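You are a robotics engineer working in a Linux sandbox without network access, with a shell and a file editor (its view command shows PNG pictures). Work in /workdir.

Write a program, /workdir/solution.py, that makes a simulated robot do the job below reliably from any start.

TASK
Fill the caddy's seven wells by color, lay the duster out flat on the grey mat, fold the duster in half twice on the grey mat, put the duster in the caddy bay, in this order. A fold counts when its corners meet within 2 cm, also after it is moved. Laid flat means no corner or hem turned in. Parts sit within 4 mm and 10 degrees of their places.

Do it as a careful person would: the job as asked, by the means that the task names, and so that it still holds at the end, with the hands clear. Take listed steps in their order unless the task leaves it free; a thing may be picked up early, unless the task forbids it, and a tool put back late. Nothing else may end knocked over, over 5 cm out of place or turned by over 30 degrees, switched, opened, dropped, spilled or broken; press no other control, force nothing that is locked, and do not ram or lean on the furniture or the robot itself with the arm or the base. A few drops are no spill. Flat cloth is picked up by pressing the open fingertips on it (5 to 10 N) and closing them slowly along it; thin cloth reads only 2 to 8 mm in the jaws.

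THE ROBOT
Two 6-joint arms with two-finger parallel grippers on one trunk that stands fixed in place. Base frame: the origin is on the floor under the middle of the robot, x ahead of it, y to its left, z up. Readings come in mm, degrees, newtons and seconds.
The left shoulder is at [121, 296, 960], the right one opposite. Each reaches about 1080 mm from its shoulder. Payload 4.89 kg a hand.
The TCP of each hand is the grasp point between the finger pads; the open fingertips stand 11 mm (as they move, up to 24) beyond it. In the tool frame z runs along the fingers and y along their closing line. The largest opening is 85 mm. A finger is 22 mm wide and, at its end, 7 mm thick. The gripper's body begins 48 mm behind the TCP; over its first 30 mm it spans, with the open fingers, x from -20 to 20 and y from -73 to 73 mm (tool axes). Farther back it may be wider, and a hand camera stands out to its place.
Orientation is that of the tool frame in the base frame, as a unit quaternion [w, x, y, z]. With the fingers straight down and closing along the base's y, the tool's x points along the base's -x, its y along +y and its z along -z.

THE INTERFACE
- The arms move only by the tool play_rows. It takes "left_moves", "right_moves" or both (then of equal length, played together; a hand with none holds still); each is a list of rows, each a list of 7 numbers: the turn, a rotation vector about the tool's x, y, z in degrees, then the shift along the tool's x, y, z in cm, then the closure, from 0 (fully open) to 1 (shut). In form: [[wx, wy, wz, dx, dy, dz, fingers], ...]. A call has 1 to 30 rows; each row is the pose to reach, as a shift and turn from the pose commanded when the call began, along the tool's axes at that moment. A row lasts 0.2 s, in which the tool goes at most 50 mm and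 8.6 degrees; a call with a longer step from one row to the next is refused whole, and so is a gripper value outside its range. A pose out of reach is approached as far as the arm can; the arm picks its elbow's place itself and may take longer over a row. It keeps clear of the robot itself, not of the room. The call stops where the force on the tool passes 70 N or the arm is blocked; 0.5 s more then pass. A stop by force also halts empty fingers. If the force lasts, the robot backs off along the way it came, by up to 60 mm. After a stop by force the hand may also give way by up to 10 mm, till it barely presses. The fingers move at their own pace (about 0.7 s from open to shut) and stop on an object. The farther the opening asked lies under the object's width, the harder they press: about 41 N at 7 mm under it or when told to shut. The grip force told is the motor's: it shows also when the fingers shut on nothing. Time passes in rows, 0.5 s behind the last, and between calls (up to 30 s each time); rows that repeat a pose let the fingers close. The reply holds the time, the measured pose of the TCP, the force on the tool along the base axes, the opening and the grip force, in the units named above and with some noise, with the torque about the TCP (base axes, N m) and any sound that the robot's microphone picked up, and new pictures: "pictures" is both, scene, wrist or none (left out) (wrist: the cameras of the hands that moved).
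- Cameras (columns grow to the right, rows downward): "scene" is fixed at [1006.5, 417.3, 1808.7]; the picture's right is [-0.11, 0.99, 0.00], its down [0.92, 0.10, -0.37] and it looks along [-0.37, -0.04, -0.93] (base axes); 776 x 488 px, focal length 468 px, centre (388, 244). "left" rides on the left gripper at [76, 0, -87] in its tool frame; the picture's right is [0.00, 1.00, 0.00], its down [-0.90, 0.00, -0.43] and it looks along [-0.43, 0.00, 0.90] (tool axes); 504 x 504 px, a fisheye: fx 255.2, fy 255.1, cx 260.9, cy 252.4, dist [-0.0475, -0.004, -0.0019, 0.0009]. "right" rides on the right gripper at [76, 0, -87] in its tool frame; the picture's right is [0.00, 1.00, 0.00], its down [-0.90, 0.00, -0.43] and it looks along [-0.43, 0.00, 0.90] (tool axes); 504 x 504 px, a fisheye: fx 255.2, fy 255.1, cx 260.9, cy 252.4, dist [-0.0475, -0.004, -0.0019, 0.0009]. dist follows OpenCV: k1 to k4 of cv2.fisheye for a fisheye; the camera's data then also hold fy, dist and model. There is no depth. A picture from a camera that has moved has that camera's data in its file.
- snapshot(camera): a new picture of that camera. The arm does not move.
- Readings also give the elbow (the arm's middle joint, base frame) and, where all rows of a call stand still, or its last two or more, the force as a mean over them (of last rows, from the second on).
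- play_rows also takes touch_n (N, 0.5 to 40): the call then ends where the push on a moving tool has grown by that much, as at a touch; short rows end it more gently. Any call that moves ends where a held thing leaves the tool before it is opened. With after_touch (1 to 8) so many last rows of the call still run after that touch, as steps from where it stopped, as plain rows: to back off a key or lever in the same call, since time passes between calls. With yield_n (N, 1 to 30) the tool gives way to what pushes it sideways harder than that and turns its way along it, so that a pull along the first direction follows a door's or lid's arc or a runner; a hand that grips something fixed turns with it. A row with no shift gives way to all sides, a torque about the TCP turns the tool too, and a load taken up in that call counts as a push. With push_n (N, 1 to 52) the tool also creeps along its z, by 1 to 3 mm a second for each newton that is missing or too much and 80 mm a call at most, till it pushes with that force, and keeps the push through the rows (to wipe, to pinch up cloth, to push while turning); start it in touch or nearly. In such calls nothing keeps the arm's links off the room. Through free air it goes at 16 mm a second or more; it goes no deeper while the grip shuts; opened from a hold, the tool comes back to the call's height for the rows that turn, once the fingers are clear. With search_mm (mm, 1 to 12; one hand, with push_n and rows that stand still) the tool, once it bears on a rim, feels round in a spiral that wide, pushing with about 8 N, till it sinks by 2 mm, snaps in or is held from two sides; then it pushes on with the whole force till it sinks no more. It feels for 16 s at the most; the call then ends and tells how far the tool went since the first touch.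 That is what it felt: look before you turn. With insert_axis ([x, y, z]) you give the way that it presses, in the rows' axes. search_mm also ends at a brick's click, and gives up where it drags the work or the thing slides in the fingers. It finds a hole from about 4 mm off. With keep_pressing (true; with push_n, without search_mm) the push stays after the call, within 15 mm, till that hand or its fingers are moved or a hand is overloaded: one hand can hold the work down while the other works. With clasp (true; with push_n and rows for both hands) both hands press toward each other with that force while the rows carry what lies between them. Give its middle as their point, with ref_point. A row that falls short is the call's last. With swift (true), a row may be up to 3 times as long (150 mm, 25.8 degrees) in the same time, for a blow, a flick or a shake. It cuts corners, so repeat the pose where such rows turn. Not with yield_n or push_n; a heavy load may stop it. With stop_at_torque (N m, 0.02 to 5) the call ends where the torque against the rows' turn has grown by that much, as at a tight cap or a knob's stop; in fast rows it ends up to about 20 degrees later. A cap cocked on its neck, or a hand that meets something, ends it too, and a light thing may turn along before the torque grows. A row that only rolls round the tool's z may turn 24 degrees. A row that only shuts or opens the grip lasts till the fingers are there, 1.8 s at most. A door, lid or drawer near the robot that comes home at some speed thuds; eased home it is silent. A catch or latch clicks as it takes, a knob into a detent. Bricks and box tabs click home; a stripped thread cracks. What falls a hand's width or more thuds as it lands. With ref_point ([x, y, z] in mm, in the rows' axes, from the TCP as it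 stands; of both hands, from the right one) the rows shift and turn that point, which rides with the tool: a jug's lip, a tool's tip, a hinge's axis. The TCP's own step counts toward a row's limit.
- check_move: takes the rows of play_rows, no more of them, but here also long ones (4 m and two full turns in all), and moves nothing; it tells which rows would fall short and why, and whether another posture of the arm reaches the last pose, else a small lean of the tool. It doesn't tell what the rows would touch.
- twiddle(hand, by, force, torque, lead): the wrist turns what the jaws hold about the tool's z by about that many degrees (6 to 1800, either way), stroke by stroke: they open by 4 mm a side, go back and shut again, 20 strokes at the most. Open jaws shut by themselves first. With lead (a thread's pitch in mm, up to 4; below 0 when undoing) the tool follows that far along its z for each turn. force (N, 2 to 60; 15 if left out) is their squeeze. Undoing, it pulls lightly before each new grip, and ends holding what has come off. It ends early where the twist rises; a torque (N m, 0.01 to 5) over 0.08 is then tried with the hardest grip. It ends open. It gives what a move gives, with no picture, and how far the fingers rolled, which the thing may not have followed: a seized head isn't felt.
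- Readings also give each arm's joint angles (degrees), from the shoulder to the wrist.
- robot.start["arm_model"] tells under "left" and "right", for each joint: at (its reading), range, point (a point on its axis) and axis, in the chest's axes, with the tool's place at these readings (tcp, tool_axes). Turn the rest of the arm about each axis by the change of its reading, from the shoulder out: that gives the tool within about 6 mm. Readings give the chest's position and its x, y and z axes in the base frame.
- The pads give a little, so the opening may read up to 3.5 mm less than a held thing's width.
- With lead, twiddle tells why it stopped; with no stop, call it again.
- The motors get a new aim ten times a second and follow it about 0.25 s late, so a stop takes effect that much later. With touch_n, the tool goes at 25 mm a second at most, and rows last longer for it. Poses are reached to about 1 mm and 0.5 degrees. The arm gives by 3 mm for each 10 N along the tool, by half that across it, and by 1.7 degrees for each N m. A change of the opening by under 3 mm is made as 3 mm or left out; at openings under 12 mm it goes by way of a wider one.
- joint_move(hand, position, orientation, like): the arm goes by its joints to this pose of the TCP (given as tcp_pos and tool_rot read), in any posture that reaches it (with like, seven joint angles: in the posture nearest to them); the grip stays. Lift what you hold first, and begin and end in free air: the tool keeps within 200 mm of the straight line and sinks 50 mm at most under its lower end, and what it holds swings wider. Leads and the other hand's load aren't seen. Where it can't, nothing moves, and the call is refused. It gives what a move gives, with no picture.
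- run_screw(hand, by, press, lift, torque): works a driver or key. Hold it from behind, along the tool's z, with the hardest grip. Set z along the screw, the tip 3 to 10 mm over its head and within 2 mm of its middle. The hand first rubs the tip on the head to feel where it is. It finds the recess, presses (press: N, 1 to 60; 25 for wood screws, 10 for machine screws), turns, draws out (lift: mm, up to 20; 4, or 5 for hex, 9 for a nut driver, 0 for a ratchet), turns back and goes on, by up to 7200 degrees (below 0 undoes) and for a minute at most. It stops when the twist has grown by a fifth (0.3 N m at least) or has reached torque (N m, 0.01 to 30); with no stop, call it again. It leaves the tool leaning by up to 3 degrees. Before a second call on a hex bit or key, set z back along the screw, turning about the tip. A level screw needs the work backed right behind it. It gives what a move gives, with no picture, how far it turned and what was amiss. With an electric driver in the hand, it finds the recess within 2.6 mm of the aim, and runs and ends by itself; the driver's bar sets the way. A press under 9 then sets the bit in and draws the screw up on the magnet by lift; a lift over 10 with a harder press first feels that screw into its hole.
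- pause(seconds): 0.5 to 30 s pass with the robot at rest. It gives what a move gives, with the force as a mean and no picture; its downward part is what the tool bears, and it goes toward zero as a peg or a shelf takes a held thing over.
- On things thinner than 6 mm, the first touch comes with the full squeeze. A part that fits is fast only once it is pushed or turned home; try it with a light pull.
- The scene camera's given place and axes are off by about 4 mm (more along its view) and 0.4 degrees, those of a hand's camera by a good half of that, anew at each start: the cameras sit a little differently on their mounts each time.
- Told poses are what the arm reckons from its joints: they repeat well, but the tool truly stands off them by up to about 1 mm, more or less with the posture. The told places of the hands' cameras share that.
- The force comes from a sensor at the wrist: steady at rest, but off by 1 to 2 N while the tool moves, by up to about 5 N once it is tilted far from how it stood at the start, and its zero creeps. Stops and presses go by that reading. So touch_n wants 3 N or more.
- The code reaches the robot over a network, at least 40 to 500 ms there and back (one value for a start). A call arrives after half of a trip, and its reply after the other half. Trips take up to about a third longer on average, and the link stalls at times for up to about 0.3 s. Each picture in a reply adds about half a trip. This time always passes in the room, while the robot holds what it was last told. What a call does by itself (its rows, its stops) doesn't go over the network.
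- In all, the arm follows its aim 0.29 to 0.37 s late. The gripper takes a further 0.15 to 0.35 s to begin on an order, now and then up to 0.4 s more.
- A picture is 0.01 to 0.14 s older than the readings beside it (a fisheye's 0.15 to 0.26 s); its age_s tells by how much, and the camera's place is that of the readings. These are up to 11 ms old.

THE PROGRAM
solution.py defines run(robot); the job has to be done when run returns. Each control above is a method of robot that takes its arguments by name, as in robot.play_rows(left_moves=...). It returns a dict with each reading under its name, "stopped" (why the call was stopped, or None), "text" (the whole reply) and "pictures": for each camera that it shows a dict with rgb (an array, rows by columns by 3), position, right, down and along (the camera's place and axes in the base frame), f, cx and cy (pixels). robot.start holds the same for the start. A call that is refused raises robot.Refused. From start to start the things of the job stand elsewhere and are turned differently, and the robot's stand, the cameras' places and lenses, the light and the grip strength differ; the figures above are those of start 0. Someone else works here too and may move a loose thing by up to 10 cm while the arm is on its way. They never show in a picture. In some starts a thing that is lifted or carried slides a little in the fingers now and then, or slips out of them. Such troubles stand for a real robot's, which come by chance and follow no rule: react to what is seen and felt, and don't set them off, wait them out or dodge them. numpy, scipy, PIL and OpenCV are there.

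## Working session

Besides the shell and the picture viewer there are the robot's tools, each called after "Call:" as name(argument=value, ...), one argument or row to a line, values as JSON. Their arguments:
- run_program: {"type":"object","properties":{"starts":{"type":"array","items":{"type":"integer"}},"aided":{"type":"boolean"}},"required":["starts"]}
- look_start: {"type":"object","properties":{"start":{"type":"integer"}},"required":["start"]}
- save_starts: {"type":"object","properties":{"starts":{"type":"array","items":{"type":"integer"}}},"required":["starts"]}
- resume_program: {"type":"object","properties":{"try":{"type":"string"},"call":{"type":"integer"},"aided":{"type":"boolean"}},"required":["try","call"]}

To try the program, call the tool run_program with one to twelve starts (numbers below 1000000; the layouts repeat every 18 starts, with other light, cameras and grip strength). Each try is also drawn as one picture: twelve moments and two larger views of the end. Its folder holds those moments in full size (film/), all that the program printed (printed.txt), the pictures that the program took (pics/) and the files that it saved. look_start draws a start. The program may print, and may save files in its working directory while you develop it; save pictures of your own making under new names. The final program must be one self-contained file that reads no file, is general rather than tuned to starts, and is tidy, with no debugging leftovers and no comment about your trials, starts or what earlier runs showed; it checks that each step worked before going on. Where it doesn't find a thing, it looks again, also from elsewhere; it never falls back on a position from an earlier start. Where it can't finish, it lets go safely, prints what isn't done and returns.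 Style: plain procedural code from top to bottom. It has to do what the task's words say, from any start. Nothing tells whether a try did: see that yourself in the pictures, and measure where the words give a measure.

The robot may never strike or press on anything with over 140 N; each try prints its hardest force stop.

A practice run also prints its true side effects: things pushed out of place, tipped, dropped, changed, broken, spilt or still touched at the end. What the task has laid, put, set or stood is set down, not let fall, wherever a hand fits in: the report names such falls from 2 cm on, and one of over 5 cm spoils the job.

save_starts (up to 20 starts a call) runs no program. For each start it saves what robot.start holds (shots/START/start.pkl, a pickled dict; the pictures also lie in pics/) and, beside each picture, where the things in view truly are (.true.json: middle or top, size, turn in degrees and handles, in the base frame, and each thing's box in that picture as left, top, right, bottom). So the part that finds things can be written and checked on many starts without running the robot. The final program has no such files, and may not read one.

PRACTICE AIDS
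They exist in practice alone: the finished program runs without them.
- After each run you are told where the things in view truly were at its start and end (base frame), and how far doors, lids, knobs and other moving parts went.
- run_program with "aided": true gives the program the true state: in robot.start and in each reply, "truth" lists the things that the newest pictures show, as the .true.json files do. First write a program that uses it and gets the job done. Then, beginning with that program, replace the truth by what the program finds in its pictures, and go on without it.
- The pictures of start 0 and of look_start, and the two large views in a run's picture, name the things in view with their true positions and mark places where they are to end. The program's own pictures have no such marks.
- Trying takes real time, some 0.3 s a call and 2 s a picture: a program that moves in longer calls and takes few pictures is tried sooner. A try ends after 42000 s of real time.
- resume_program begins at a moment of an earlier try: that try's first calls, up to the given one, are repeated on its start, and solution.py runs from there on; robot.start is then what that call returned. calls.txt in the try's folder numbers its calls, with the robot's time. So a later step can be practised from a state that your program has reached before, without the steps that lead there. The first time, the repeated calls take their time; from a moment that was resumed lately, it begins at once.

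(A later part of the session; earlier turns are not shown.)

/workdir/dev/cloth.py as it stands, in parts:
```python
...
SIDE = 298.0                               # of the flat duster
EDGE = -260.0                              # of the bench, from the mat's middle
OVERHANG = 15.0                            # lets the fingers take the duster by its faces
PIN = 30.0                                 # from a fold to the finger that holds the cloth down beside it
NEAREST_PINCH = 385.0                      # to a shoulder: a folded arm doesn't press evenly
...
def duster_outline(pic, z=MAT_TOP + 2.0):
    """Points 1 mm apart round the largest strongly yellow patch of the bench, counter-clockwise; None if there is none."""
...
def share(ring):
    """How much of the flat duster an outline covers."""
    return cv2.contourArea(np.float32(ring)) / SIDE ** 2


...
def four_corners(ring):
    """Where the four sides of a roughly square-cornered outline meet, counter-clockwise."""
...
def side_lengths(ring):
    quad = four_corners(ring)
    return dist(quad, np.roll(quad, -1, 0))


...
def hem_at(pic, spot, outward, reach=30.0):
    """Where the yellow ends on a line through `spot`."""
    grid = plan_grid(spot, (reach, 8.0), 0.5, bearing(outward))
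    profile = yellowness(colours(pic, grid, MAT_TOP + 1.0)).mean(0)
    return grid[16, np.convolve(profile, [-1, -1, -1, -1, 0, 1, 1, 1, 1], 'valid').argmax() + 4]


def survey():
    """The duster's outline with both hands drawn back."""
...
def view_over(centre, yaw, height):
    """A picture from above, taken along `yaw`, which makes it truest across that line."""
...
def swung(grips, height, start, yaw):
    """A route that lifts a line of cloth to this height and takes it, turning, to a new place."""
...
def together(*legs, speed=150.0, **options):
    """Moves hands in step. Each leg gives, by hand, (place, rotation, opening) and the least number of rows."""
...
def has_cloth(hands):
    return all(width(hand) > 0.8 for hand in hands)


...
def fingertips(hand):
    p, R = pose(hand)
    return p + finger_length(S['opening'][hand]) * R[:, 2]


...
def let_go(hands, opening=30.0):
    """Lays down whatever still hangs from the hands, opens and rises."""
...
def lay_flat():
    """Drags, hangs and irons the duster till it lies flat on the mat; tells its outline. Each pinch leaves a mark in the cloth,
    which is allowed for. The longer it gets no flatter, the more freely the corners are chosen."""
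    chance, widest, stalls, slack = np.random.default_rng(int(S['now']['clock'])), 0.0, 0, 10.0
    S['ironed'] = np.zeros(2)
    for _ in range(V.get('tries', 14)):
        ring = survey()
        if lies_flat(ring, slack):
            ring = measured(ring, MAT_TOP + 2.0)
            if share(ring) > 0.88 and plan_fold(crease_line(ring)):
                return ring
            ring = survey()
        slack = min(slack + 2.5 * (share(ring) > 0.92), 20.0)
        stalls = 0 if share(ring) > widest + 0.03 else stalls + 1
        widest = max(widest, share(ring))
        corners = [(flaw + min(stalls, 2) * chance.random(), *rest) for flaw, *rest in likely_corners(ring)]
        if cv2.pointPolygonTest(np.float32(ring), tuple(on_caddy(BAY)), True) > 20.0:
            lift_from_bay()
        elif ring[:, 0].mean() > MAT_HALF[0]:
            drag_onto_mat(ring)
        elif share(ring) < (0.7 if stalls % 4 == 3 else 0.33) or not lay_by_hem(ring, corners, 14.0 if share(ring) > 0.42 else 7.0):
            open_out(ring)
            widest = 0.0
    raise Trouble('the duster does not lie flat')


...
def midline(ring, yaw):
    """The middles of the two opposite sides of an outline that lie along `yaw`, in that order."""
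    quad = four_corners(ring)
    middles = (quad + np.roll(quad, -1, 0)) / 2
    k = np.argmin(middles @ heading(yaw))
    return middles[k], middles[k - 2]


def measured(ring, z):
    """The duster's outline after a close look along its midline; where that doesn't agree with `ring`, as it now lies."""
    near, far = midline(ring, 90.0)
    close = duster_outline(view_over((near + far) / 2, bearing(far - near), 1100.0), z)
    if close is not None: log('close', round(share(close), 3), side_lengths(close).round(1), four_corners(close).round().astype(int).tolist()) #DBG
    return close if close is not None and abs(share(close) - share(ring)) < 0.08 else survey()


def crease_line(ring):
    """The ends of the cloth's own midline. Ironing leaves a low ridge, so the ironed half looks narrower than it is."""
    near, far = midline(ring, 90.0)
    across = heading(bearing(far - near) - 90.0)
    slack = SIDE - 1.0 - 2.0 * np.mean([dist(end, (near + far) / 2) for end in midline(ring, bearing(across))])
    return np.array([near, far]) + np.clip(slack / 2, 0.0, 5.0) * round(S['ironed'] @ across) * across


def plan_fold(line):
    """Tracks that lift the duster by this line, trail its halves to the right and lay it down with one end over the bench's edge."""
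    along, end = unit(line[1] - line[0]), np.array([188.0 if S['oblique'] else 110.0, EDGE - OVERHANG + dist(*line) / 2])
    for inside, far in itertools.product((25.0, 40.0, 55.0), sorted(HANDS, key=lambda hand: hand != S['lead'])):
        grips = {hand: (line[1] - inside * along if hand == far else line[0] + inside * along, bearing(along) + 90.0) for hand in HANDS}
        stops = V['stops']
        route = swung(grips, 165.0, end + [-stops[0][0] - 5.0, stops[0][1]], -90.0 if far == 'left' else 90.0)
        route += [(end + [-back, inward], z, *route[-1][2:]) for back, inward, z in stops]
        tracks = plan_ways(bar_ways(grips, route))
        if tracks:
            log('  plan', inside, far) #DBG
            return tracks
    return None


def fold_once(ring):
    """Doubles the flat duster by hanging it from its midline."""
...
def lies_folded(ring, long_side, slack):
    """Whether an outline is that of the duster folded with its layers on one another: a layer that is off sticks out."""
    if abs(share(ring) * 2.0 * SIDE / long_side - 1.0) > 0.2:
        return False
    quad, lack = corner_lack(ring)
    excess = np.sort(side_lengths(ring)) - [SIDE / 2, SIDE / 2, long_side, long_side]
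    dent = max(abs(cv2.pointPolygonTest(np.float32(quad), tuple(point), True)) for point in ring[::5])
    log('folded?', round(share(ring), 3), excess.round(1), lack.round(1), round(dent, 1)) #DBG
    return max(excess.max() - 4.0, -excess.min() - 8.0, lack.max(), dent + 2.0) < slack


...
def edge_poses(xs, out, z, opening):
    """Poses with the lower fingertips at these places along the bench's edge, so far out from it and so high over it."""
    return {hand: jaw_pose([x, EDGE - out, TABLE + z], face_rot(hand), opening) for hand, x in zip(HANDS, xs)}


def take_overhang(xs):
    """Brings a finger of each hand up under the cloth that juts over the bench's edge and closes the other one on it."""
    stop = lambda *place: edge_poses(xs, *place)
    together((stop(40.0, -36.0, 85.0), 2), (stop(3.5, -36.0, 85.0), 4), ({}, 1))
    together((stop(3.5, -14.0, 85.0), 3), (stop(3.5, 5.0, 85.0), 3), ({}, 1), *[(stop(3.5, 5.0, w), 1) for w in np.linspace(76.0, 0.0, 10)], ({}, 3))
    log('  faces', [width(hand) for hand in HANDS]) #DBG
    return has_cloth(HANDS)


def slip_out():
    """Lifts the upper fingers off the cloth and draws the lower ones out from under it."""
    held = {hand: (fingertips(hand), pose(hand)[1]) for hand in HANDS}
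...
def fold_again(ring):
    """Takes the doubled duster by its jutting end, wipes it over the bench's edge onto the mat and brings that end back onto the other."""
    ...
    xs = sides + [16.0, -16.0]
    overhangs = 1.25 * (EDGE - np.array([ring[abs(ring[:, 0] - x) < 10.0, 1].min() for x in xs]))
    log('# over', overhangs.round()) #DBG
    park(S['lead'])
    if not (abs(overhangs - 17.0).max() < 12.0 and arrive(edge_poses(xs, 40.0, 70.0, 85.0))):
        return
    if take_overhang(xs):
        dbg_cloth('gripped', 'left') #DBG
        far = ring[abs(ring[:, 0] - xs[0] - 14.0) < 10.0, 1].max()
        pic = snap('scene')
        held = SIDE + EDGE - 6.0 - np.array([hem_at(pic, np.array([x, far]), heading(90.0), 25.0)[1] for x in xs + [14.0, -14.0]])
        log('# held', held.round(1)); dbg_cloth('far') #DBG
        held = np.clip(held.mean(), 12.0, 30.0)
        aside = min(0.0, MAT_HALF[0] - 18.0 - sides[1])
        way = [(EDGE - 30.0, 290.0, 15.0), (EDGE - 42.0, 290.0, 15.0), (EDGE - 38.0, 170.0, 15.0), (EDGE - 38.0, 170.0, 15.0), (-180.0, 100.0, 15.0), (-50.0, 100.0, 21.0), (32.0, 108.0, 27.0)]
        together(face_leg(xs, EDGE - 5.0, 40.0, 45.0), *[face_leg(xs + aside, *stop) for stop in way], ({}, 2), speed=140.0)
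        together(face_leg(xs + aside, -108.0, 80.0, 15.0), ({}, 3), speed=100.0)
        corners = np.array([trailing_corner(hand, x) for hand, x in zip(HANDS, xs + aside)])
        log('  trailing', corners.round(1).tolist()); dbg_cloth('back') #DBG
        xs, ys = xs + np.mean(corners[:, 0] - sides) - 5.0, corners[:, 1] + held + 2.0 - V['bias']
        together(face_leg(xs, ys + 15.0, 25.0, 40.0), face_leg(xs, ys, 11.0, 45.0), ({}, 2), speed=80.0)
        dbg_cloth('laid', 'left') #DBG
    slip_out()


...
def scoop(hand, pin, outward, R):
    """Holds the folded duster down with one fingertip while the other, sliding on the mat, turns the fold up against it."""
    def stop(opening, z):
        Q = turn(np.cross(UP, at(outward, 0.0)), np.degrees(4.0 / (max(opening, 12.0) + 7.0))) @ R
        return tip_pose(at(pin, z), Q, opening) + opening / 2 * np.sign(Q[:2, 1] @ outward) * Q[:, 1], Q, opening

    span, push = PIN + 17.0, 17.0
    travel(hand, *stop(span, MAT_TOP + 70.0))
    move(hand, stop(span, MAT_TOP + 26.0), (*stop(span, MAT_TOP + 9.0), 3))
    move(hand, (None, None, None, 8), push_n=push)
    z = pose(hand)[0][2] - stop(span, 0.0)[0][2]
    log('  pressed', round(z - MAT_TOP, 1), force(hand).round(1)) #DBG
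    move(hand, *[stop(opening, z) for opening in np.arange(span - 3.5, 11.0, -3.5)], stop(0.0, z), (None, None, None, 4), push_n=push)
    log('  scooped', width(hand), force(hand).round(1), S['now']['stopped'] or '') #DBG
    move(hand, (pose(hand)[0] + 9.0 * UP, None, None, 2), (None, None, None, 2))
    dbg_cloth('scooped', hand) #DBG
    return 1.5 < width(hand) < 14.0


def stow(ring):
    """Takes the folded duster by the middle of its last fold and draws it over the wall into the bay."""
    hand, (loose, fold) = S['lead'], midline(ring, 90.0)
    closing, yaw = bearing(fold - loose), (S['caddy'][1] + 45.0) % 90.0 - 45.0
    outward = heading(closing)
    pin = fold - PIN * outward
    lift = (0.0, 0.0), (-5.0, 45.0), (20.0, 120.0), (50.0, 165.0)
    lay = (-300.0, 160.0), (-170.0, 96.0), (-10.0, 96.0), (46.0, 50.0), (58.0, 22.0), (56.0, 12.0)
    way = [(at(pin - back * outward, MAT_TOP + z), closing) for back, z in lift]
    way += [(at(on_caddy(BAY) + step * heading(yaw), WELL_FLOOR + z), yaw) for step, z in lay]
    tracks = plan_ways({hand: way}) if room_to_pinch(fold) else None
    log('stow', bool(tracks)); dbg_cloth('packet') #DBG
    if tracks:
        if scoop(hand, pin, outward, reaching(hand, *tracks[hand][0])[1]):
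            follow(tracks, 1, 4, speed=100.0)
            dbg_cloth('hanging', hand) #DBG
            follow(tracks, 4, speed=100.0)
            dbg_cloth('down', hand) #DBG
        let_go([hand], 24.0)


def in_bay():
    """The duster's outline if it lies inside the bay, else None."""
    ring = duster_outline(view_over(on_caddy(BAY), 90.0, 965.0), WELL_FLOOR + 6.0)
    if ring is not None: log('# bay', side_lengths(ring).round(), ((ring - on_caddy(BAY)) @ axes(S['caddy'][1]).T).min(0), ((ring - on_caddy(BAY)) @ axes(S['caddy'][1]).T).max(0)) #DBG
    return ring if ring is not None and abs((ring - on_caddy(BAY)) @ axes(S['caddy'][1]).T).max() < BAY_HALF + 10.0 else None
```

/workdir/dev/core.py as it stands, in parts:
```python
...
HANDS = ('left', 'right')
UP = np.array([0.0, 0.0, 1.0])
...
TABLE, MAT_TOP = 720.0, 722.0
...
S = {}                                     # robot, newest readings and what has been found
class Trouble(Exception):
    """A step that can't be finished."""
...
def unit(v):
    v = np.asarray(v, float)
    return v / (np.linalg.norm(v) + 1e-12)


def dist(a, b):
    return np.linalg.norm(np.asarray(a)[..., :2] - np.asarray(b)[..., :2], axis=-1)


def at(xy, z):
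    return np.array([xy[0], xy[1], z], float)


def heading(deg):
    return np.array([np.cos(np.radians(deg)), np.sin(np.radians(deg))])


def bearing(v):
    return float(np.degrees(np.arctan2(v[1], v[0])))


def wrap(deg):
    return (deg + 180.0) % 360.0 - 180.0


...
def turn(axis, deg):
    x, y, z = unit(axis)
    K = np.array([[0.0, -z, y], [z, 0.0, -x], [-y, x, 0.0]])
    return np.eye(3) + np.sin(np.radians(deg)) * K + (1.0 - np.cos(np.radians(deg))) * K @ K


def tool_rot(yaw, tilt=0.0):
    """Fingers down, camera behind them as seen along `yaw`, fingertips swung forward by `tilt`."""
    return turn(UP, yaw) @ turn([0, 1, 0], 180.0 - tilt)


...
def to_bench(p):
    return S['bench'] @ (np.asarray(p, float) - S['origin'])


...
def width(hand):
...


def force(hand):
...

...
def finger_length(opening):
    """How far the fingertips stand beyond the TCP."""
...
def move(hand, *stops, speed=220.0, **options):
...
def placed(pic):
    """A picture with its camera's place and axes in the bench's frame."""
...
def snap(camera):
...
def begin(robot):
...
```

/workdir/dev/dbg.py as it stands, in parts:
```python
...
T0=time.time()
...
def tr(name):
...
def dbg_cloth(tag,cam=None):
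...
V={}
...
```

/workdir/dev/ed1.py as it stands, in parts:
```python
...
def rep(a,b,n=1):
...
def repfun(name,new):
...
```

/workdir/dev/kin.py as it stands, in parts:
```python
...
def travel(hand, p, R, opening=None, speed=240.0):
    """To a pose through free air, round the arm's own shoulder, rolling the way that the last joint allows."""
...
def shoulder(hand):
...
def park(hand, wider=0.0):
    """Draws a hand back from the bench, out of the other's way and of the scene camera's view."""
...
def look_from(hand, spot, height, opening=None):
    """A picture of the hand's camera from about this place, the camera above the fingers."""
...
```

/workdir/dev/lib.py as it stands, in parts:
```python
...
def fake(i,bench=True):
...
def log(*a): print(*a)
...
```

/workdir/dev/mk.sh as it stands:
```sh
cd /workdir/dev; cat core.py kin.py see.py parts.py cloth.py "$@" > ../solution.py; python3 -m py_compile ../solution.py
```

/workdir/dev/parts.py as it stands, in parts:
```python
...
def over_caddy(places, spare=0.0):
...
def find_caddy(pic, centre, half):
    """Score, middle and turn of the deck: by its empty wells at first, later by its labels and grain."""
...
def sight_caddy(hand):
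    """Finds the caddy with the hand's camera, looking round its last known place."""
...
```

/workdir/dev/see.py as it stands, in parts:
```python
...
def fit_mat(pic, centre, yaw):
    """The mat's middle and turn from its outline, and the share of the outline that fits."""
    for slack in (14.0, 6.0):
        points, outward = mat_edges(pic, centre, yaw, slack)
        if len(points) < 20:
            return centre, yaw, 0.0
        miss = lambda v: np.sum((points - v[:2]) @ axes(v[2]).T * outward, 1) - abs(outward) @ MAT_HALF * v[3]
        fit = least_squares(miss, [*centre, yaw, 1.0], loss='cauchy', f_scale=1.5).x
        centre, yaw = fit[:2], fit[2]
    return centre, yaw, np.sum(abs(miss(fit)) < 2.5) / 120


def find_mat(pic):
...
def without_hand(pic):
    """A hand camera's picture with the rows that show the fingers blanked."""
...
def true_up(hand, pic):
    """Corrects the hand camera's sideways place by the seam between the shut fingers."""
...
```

```bash
cd /workdir/dev; grep -n "^def \|true_up\|^[A-Z_, ]* = " parts.py; sed -n '/^def sight_caddy/,/^def /p;/^def fill_wells/,$p' parts.py; cat ed1.py; cat st.py
```

```text
5:POT, STICK = 19.5, 9.5                     # radii
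6:PART_HEIGHT = {POT: 52.0, STICK: 50.0}
7:DECK, RIM, WELL_FLOOR = 740.0, 745.0, 726.0
8:WELLS = [(POT, np.array([x, 41.0])) for x in (-68.0, 0.0, 68.0)] + [(STICK, np.array([x, -23.0])) for x in (-75.0, -25.0, 25.0, 75.0)]
9:LABEL_GAP = {POT: 32.3, STICK: 23.0}       # from a well toward the bay
10:DECK_HALF = np.array([99.0, 68.0])
11:BAY_HALF = 93.0
12:BAY = np.array([0.0, -154.0])              # places on the caddy are told from the middle of its deck
13:LIFT = 64.0                                # carries a part over the others
16:def on_caddy(spot):
21:def over_caddy(places, spare=0.0):
27:def near_wells(spare):
32:def find_caddy(pic, centre, half):
41:def sight_caddy(hand):
55:def read_caddy(hand):
80:def label_gap(tones, k):
84:def matches(tones, k, allowance):
91:def top_tones(pic, xy, z, radius):
95:def unfilled_wells(hand):
103:def outline(pic, centre, axis, radius):
118:def outline_fit(pic, spots, z, axis, radius):
127:def find_parts(pic, centre, half, radius, lying, before=None):
150:def place_parts(pic, spot, wanted, before, duds):
165:def see_part(pic, k, xy):
183:def holding_pose(xy, top, R):
188:def finger_room(xy, yaw, half_width, others):
197:def grip_cost(free, gap):
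201:def plan_carry(hand, k, xy, others, tilts=(35.0, 27.0, 43.0), sides=(True, False)):
209:                R = reach_rot(yaw, tilt)
220:def holds(hand, size):
224:def set_down(hand, p, R, opening):
232:def pick_part(hand, radius, xy, R):
244:def sight_well(hand, k, yaw, R):
258:def seat_part(hand, radius, well, yaw, R):
277:def lying_pose(xy, level, R, opening):
283:def grip_lying(hand, xy, R, size, spare):
295:def lid_end(pic, xy, yaw):
307:def plan_lying_grip(hand, radius, xy, yaw, others):
318:                R = reach_rot(yaw + square + askew, tilt)
326:def stand_up(hand, k, xy, yaw, top_end, others):
350:    R = reach_rot(down, 45.0)
354:    R = reach_rot(down, -45.0)
362:def carry_to_well(hand, k, xy, R, well_yaw, tilt):
382:def fill_wells(hand):
383:    true_up(hand, look_from(hand, S['caddy'][0], 1000.0, 0.0))
402:        R = reach_rot(pick_yaw, tilt)
def sight_caddy(hand):
    """Finds the caddy with the hand's camera, looking round its last known place."""
    for shift in [(0.0, 0.0), (-60.0, 0.0), (0.0, 80.0), (0.0, -80.0), (-160.0, 0.0)]:
        spot = S['caddy'][0] + shift
        pic = look_from(hand, spot, 1000.0)
        score, centre, yaw = find_caddy(without_hand(pic), spot, (240.0, 240.0))
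        log('sight_caddy', round(score, 2), centre, yaw) #DBG
        if score > 0.4:
            S['caddy'] = centre, yaw
            if dist(centre, spot) < 75.0:
                return pic
    raise Trouble('the caddy is not to be seen')


def read_caddy(hand):
def fill_wells(hand):
    true_up(hand, look_from(hand, S['caddy'][0], 1000.0, 0.0))
    read_caddy(hand)
    wanted, places, duds, fell_from, before = set(range(len(WELLS))), {}, [], {}, None
    between = (S['caddy'][0] + [MAT_HALF[0] - 60.0, MAT_HALF[1] + 60.0]) / 2
    views = [between + shift for shift in [(0, 0), (0, 0), (0, -200), (-220, -200), (120, 40), (-200, 0), (160, -220), (0, 60)] * 2]
    view = 0
    for _ in range(70):
        if not places:
            wanted = wanted or unfilled_wells(hand)
            if not wanted or view == len(views):
                break
            pic = without_hand(look_from(hand, views[view], 1090.0, 0.0))
            places = place_parts(pic, views[view], sorted(wanted), before, duds)
            before, view, duds = before or pic, view + 1, duds if places else []
            continue
        k = min(places, key=lambda j: dist(places[j][0], shoulder(hand)) + 999 * places[j][1] * (1 - 2 * over_caddy(places[j][0])))
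        radius, xy = WELLS[k][0], places.pop(k)[0]
        others = [(spot, 25.0 if fallen else WELLS[j][0]) for j, (spot, fallen) in places.items()]
        pick_yaw, well_yaw, tilt = plan_carry(hand, k, xy, others)
        R = reach_rot(pick_yaw, tilt)
        travel(hand, holding_pose(xy, TABLE + PART_HEIGHT[radius], R) + LIFT * UP, R, 2 * radius + 36.0)
        seen = see_part(look(hand), k, xy)
        if seen is None:
            duds.append((k, xy))
            continue
        xy, lying = seen
        if lying is None:
            dbg_part(xy, R) #DBG
            fell_from[k] = xy
            if carry_to_well(hand, k, xy, R, well_yaw, tilt):
                wanted.remove(k)
                view = 1
                continue
        else:
            stood = stand_up(hand, k, xy, lying, np.sign(heading(lying) @ (xy - fell_from.get(k, xy)) + 1e-6), others)
            if stood is not None:
                places[k] = stood, False
                dbg_parts() #DBG
                continue
        duds = [(k, xy)] if lying is not None else []
        places, view = {}, 1
        log('LOST', k, pose(hand)[0], width(hand)); dbg_parts() #DBG
    if wanted:
        raise Trouble('%d of the wells are not filled' % len(wanted))
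import re
s=open('cloth.py').read()
def rep(a,b,n=1):
    global s
    assert s.count(a)>=1,a
    s=s.replace(a,b) if n==0 else s.replace(a,b,n)
def repfun(name,new):
    global s
    m=re.search(r'^def %s\(.*?(?=^\n\n(?:def |# ---)|\Z)'%name,s,re.S|re.M)
    assert m,name
    s=s[:m.start()]+new.strip('\n')+'\n'+s[m.end():]
# st.py RUN [starts]: one line per start
import sys,glob,re,numpy as np
run=sys.argv[1]
fs=sorted(glob.glob('/workdir/runs/%s_start*/log.txt'%run),key=lambda f:int(re.search(r'start(\d+)',f)[1]))
for f in fs:
    s=re.search(r'start(\d+)',f)[1]
    if len(sys.argv)>2 and s not in sys.argv[2:]: continue
    L=open(f).read().split('WELLS')[-1].split('\n'); out=[]
    for l in L:
        w=l.split()
        if len(w)<2: continue
        if w[1]=='TRUE' and w[2] in('survey','stowed','packet') and 'open' in l:
            o=float(re.search(r'open ([\d.]+)',l)[1]); p,a=re.search(r'pairs (\d+) all (\d+)',l).groups()
            t='%s%d'%({'survey':'','stowed':'B','packet':'P'}[w[2]],round(o*100))+('/a'+a if int(a)<80 else '/p'+p if int(p)<70 and o<.6 else '')
            if not out or out[-1]!=t: out.append(t)
        elif w[1]=='drag': out.append('d')
        elif w[1]=='lay': out.append('L'+w[2]+('' if w[-1]=='True' else 'n'))
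        elif w[1]=='flat?':
            v=re.findall(r'\[([^\]]*)\]',l); out[-1]+='(%d)'%max(map(float,v[1].split()))
        elif w[1]=='fold': out.append('F')
        elif w[1]=='overhang': out.append('R%d'%float(w[2]))
        elif w[1]=='taken': out.append('t'+'|'.join(x for x in w[-2:] if float(x)<20))
        elif w[1]=='scooped': out.append('s'+w[2])
        elif w[1] in('LOST','TROUBLE','SHORT'): out.append(w[1])
        elif w[1].startswith('#'): out.append(' '.join(w[1:]))
    print(s,'D' if int(s)%18 in(0,2,4,5,8,11,13,17) else 'H',' '.join(out)[:int(__import__('os').environ.get('W',330))])
```

```bash
cd /workdir/dev; cp cloth.py old_cloth_11.txt; cat > /tmp/ed.py <<'EOF'
exec(open('ed1.py').read())
rep("PIN = 30.0 ","PIN = 22.0 ")
rep("""    return all(width(hand) > 0.8 for hand in hands)""","""    return all(0.8 < width(hand) < 18.0 for hand in hands)""")
repfun('measured','''
def measured(ring, z):
    """The duster's outline after a close look along its midline; None where that doesn't agree with `ring`.
    Along the line of sight the place of `ring` is the truer one."""
    near, far = midline(ring, 90.0)
    close = duster_outline(view_over((near + far) / 2, bearing(far - near), 1100.0), z)
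    if close is None or abs(share(close) - share(ring)) > 0.08:
        return None
    off = ((near + far) - np.sum(midline(close, 90.0), 0)) / 2
    log('close', round(share(close), 3), side_lengths(close).round(1), four_corners(close).round().astype(int).tolist(), 'off', off.round(1)) #DBG
    return close + (off @ unit(far - near)) * unit(far - near) if np.linalg.norm(off) < 12.0 else None
''')
rep("""            if share(ring) > 0.88 and plan_fold(crease_line(ring)):""","""            if ring is not None and plan_fold(crease_line(ring)):""")
rep("""        stops = V['stops']
        route = swung(grips, 165.0, end + [-stops[0][0] - 5.0, stops[0][1]], -90.0 if far == 'left' else 90.0)
""","""        route = swung(grips, 165.0, end + [-270.0, 30.0], -90.0 if far == 'left' else 90.0)
""")
rep("""    for inside, far in itertools.product((25.0, 40.0, 55.0)""","""    stops = (265.0, 30.0, 124.0), (150.0, 30.0, 106.0), (105.0, 0.0, 93.0), (20.0, 0.0, 22.0), (0.0, 0.0, 12.0)
    for inside, far in itertools.product((25.0, 40.0, 55.0)""")
rep("""    log('folded?', round(share(ring), 3), excess.round(1), lack.round(1), round(dent, 1)) #DBG""","""    log('folded?', round(share(ring), 3), excess.round(1), lack.round(1), round(dent, 1)); dbg_save(long_side, ring) #DBG""")
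repfun('take_overhang','''
def take_overhang(xs):
    """Brings a finger of each hand up under the cloth that juts over the bench's edge and closes the other one on it."""
    stop = lambda *place: edge_poses(xs, *place)
    if not (together((stop(40.0, -36.0, 85.0), 2), (stop(6.5, -36.0, 85.0), 4), ({}, 1))
            and together((stop(5.0, -16.0, 85.0), 3), (stop(3.5, -8.0, 85.0), 1), (stop(3.5, 5.0, 85.0), 2), ({}, 1),
                         *[(stop(3.5, 5.0, w), 1) for w in np.linspace(76.0, 0.0, 10)], ({}, 3))):
        return False
    log('# faces', [width(hand) for hand in HANDS]) #DBG
    return all(1.2 < width(hand) < 5.5 for hand in HANDS)
''')
rep("""        far = ring[abs(ring[:, 0] - xs[0] - 14.0) < 10.0, 1].max()
        pic = snap('scene')
        held = SIDE + EDGE - 6.0 - np.array([hem_at(pic, np.array([x, far]), heading(90.0), 25.0)[1] for x in xs + [14.0, -14.0]])
        log('# held', held.round(1)); dbg_cloth('far') #DBG
        held = np.clip(held.mean(), 12.0, 30.0)
""","")
rep("corners[:, 1] + held + 2.0 - V['bias']","corners[:, 1] + 22.0 - V['bias']")
rep("    return 1.5 < width(hand) < 14.0","    return 2.2 < width(hand) < 7.0")
rep("        let_go([hand], 24.0)\n","        let_go([hand], 24.0 if has_cloth([hand]) and over_caddy(fingertips(hand)[:2]) else PIN + 10.0)\n")
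open('cloth.py','w').write(s)
EOF
python3 /tmp/ed.py
python3 - <<'EOF'
s=open('/workdir/dev/see.py').read()
print(s.count('fit_mat'))
EOF
grep -n "fit_mat\|find_mat" *.py | grep -v "^t[0-9]\|^e[0-9]" ; cat lib.py; ls ../shots | head -50 | tr '\n' ' '
```

```text
2
bench.py:7:    centre, yaw, _ = find_mat(placed(S['robot'].start['pictures']['scene']))
bench.py:16:    centre, _, fitting = fit_mat(without_hand(look_from(hand, np.array([0.0, -40.0]), 1100.0, 0.0)), np.zeros(2), 0.0)
main.py:7:    centre, yaw, _ = find_mat(placed(S['robot'].start['pictures']['scene']))
main.py:16:    centre, _, fitting = fit_mat(without_hand(look_from(hand, np.array([0.0, -40.0]), 1100.0, 0.0)), np.zeros(2), 0.0)
see.py:89:def fit_mat(pic, centre, yaw):
see.py:101:def find_mat(pic):
see.py:105:    return fit_mat(pic, centre, yaw if heading(yaw + 90.0) @ centre > 0 else yaw - 180.0)
import sys,glob,re
sys.path.insert(0,'/workdir/dev')
from util import load_start,truth,load_pic,ortho,save,grid
for _f in ('core','kin','see','parts','cloth'): exec(open('/workdir/dev/%s.py'%_f).read())
np.set_printoptions(precision=2,suppress=True,linewidth=170)
def matframe(i):
    m=[x for x in truth(i%18) if x['name']=='grey mat'][0]; c=np.array(m['top'][:2]); E=np.array([heading(m['yaw']),heading(m['yaw']+90)])
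    return (lambda x,y: c+np.array([x,y])@E),(lambda p:E@(np.array(p[:2])-c)),c,m['yaw']
def pics(run,kind='wrist'):
    fs=sorted(glob.glob(run+'/pics/*.png'),key=lambda f:int(f.split('/')[-1].split('_')[0]))
    return [f for f in fs if ('scene' in f)==(kind=='scene') and not f.split('/')[-1].startswith('000')]
class Fake: pass
def fake(i,bench=True):
    r=Fake(); r.start=load_start(i%18); S.clear(); begin(r)
    if bench:
        _,_,c,yaw=matframe(i); S['origin']=at(c,0); S['bench']=turn(UP,-yaw)
    return r
def bpic(f): return placed(load_pic(f))
def log(*a): print(*a)
np.set_printoptions(legacy='1.25')
0 1 10 11 12 13 14 15 16 17 2 3 4 5 6 7 8 9 
```

```bash
cd /workdir/dev; python3 - <<'EOF'
s=open('see.py').read()
s=s.replace('''    """The mat's middle and turn from its outline, and the share of the outline that fits."""''','''    """The mat's middle, turn and apparent scale from its outline, and the share of the outline that fits."""''')
s=s.replace("            return centre, yaw, 0.0\n","            return centre, yaw, 1.0, 0.0\n")
s=s.replace("    return centre, yaw, np.sum(abs(miss(fit)) < 2.5) / 120","    return centre, yaw, fit[3], np.sum(abs(miss(fit)) < 2.5) / 120")
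open('see.py','w').write(s)
EOF
cat > t30.py <<'EOF'
from lib import *
for i in range(18):
    r=fake(i)
    pic=placed(r.start['pictures']['scene'])
    print(i,fit_mat(pic,np.zeros(2),0.),pic['position'].round())
EOF
python3 t30.py
```

```text
0 (array([ 6.13, -0.18]), 0.1239552704197635, 0.997601260942319, 1.0) [ 392.  208. 1809.]
1 (array([ 4.76, -2.28]), -0.01426965497907498, 0.9915927483707374, 1.0) [ 125.  -55. 1865.]
2 (array([-6.03, -2.15]), 0.029582419873121314, 0.9984572488083625, 1.0) [ 291.  165. 1835.]
3 (array([-2.95, -2.39]), 0.23706084367374522, 0.9995483288706702, 1.0) [ -92.  147. 1803.]
4 (array([-5.86, -2.8 ]), 0.4103583598795798, 1.0029518207901618, 0.9166666666666666) [  -1.  -69. 1862.]
5 (array([-10.58,   3.77]), 0.2672751890305249, 0.9978858455772748, 0.9083333333333333) [ 415.  -23. 1836.]
6 (array([5.79, 2.49]), 0.028227966871713014, 0.9988486435324407, 0.9166666666666666) [ -47. -184. 1844.]
7 (array([-3.42, -3.4 ]), 0.22260340887574318, 0.9947352840617903, 1.0) [-158.   82. 1781.]
8 (array([ 0.73, -1.55]), -0.10914239115659795, 0.9956085473804654, 0.9916666666666667) [ 429.  -29. 1845.]
9 (array([4.06, 1.59]), 0.11893216287639168, 1.0028775496247555, 1.0) [ 102.   58. 1855.]
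10 (array([10.76, -3.27]), -0.17634918142154285, 1.0024167625778897, 1.0) [-167.   52. 1782.]
11 (array([9.14, 3.23]), 0.08377811994589293, 0.9995070459171989, 0.8916666666666667) [ 477. -128. 1844.]
12 (array([-1.36, -4.4 ]), 0.3245042907104543, 0.9997827348806929, 1.0) [ 317.  220. 1818.]
13 (array([-2.15, -7.91]), 0.15036990029872652, 1.0043023492624206, 0.9833333333333333) [ 245.  134. 1860.]
14 (array([ 1.42, -3.62]), -0.09993497992388777, 1.0024013853617468, 0.8666666666666667) [ -13. -259. 1819.]
15 (array([8.32, 5.3 ]), -0.18009330962647013, 0.9926478939212499, 1.0) [ 256.  171. 1834.]
16 (array([-3.72,  4.99]), -0.34900455874462, 0.997429195797183, 0.8916666666666667) [ 400.  -20. 1851.]
17 (array([1.49, 0.3 ]), 0.027928287949986697, 0.995915165318711, 1.0) [ 559. -156. 1804.]
```

```bash
cd /workdir/dev; cat > bench.py <<'EOF'


# ---------------------------------------------------------------- the job

def shift_scene_camera(shift):
    scene = placed(S['robot'].start['pictures']['scene'])
    S['lens_shift']['scene'] += np.array([scene[k] for k in ('right', 'down', 'along')]) @ shift


def find_bench():
    """Sets the bench's frame on the mat, finds the caddy roughly and chooses the hand that leads."""
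    scene = placed(S['robot'].start['pictures']['scene'])
    centre, yaw, scale, fitting = find_mat(scene)
    if fitting < 0.4:
        scene = snap('scene')
        centre, yaw, scale, fitting = find_mat(scene)
    if fitting < 0.3:
        raise Trouble('the mat is not to be seen')
    shift_scene_camera((scene['position'] - at(centre, MAT_TOP)) * (1.0 / scale - 1.0))
    S.update(origin=at(centre, 0.0), bench=turn(UP, -yaw))
    S['caddy'] = find_caddy(placed(S['robot'].start['pictures']['scene']), (0.0, 50.0), (750.0, 330.0))[1:]
    S['oblique'] = dist(shoulder('right'), (0.0, 0.0)) > 1000.0
    S['lead'] = 'left' if S['oblique'] else 'right'


def feel_edge(hand, y):
    """Where a light touch finds the bench's edge, which is expected at `y`."""
    R, start = tool_rot(90.0), np.array([150.0, y - 22.0, TABLE - 9.0 + finger_length(0.0)])
    travel(hand, start + 110.0 * UP, R, 0.0)
    move(hand, (start + [0.0, -12.0, 15.0],), (start + [0.0, -12.0, 0.0],), (start, None, None, 2))
    touched = not move(hand, (start + [0.0, 24.0, 0.0], None, None, 22), touch_n=4.0)
    felt = fingertips(hand)[1] + 11.0
    log('felt', touched, round(felt - EDGE, 1), round(y - EDGE, 1), force(hand).round(1)) #DBG
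    move(hand, (start, None, None, 2), (start + 150.0 * UP,))
    return felt if touched else y


def true_bench(hand):
    """Moves the bench's frame, and the scene camera's place with it, to where the hand sees the mat and feels the bench's edge."""
    centre, _, _, fitting = fit_mat(without_hand(look_from(hand, np.array([0.0, -40.0]), 1100.0, 0.0)), np.zeros(2), 0.0)
    x, y = centre * (fitting > 0.35)
    shift = np.array([x, feel_edge(hand, EDGE + y) - EDGE, 0.0])
    shift_scene_camera(shift)
    S.update(origin=S['origin'] + shift @ S['bench'], caddy=(S['caddy'][0] - shift[:2], S['caddy'][1]))
    dbg_bench() #DBG

EOF
cat >> dbg.py <<'EOF'
def dbg_bench():
    if 'truth' not in S['now']: return
    m=[x for x in S['robot'].start['truth'] if x['name']=='grey mat'][0]
    log('# bench',to_bench(m['top'])[:2].round(1),round(wrap(m['yaw']+np.degrees(np.arctan2(S['bench'][1,0],S['bench'][0,0]))),2))
SAVED=[]
def dbg_save(tag,ring):
    import pickle
    d=tr(('duster',))
    SAVED.append((S['now']['clock'],tag,ring,np.array([to_bench(c) for c in d[0]['own_corners']]) if d else None,S['origin'],S['bench'],dict(S['lens_shift'])))
    pickle.dump(SAVED,open('rings.pkl','wb'))
EOF
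cat > e16.py <<'EOF'


def run(robot):
    begin(robot)
    k=int(robot.start['pictures']['scene']['rgb'].sum())%2
    V.update(tries=7,bias=[3.,8.][k])
    log('WELLS'); log('# bias',V['bias'])
    try:
        find_bench()
        park('left' if S['lead'] == 'right' else 'right')
        true_up(S['lead'], look_from(S['lead'], S['caddy'][0], 1000.0, 0.0))
        true_bench(S['lead'])
        fold_once(lay_flat())
        ring=survey()
        if abs(share(ring)-.5)>.08: raise Trouble('nostrip')
        ring=measured(ring,MAT_TOP+3.)
        if ring is None: raise Trouble('nostrip2')
        lies_folded(ring,SIDE,13.)
        fold_again(ring)
        for _ in range(3):
            ring=survey()
            if share(ring)>.33: raise Trouble('nopacket')
            ring=measured(ring,MAT_TOP+6.)
            if ring is None: raise Trouble('nopacket2')
            if not lies_folded(ring,SIDE/2,25.): raise Trouble('badpacket')
            sight_caddy(S['lead'])
            stow(ring)
            if over_caddy(fingertips(S['lead'])[:2]):
                ring=in_bay(); dbg_cloth('stowed')
                if ring is not None: lies_folded(ring,SIDE/2,13.)
                break
    except Trouble as t: log('TROUBLE',t)
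    log('END',time.time()-T0)
EOF
sh mk.sh bench.py dbg.py e16.py; sed -n '/^def on_caddy/,/^def near_wells/p' parts.py
```

```text
def on_caddy(spot):
    centre, yaw = S['caddy']
    return centre + spot @ axes(yaw)


def over_caddy(places, spare=0.0):
    centre, yaw = S['caddy']
    local = (places - centre) @ axes(yaw).T
    return (abs(local[..., 0]) < DECK_HALF[0] + spare) & (local[..., 1] < DECK_HALF[1] + spare) & (local[..., 1] > BAY[1] - DECK_HALF[0] - spare)


def near_wells(spare):
```

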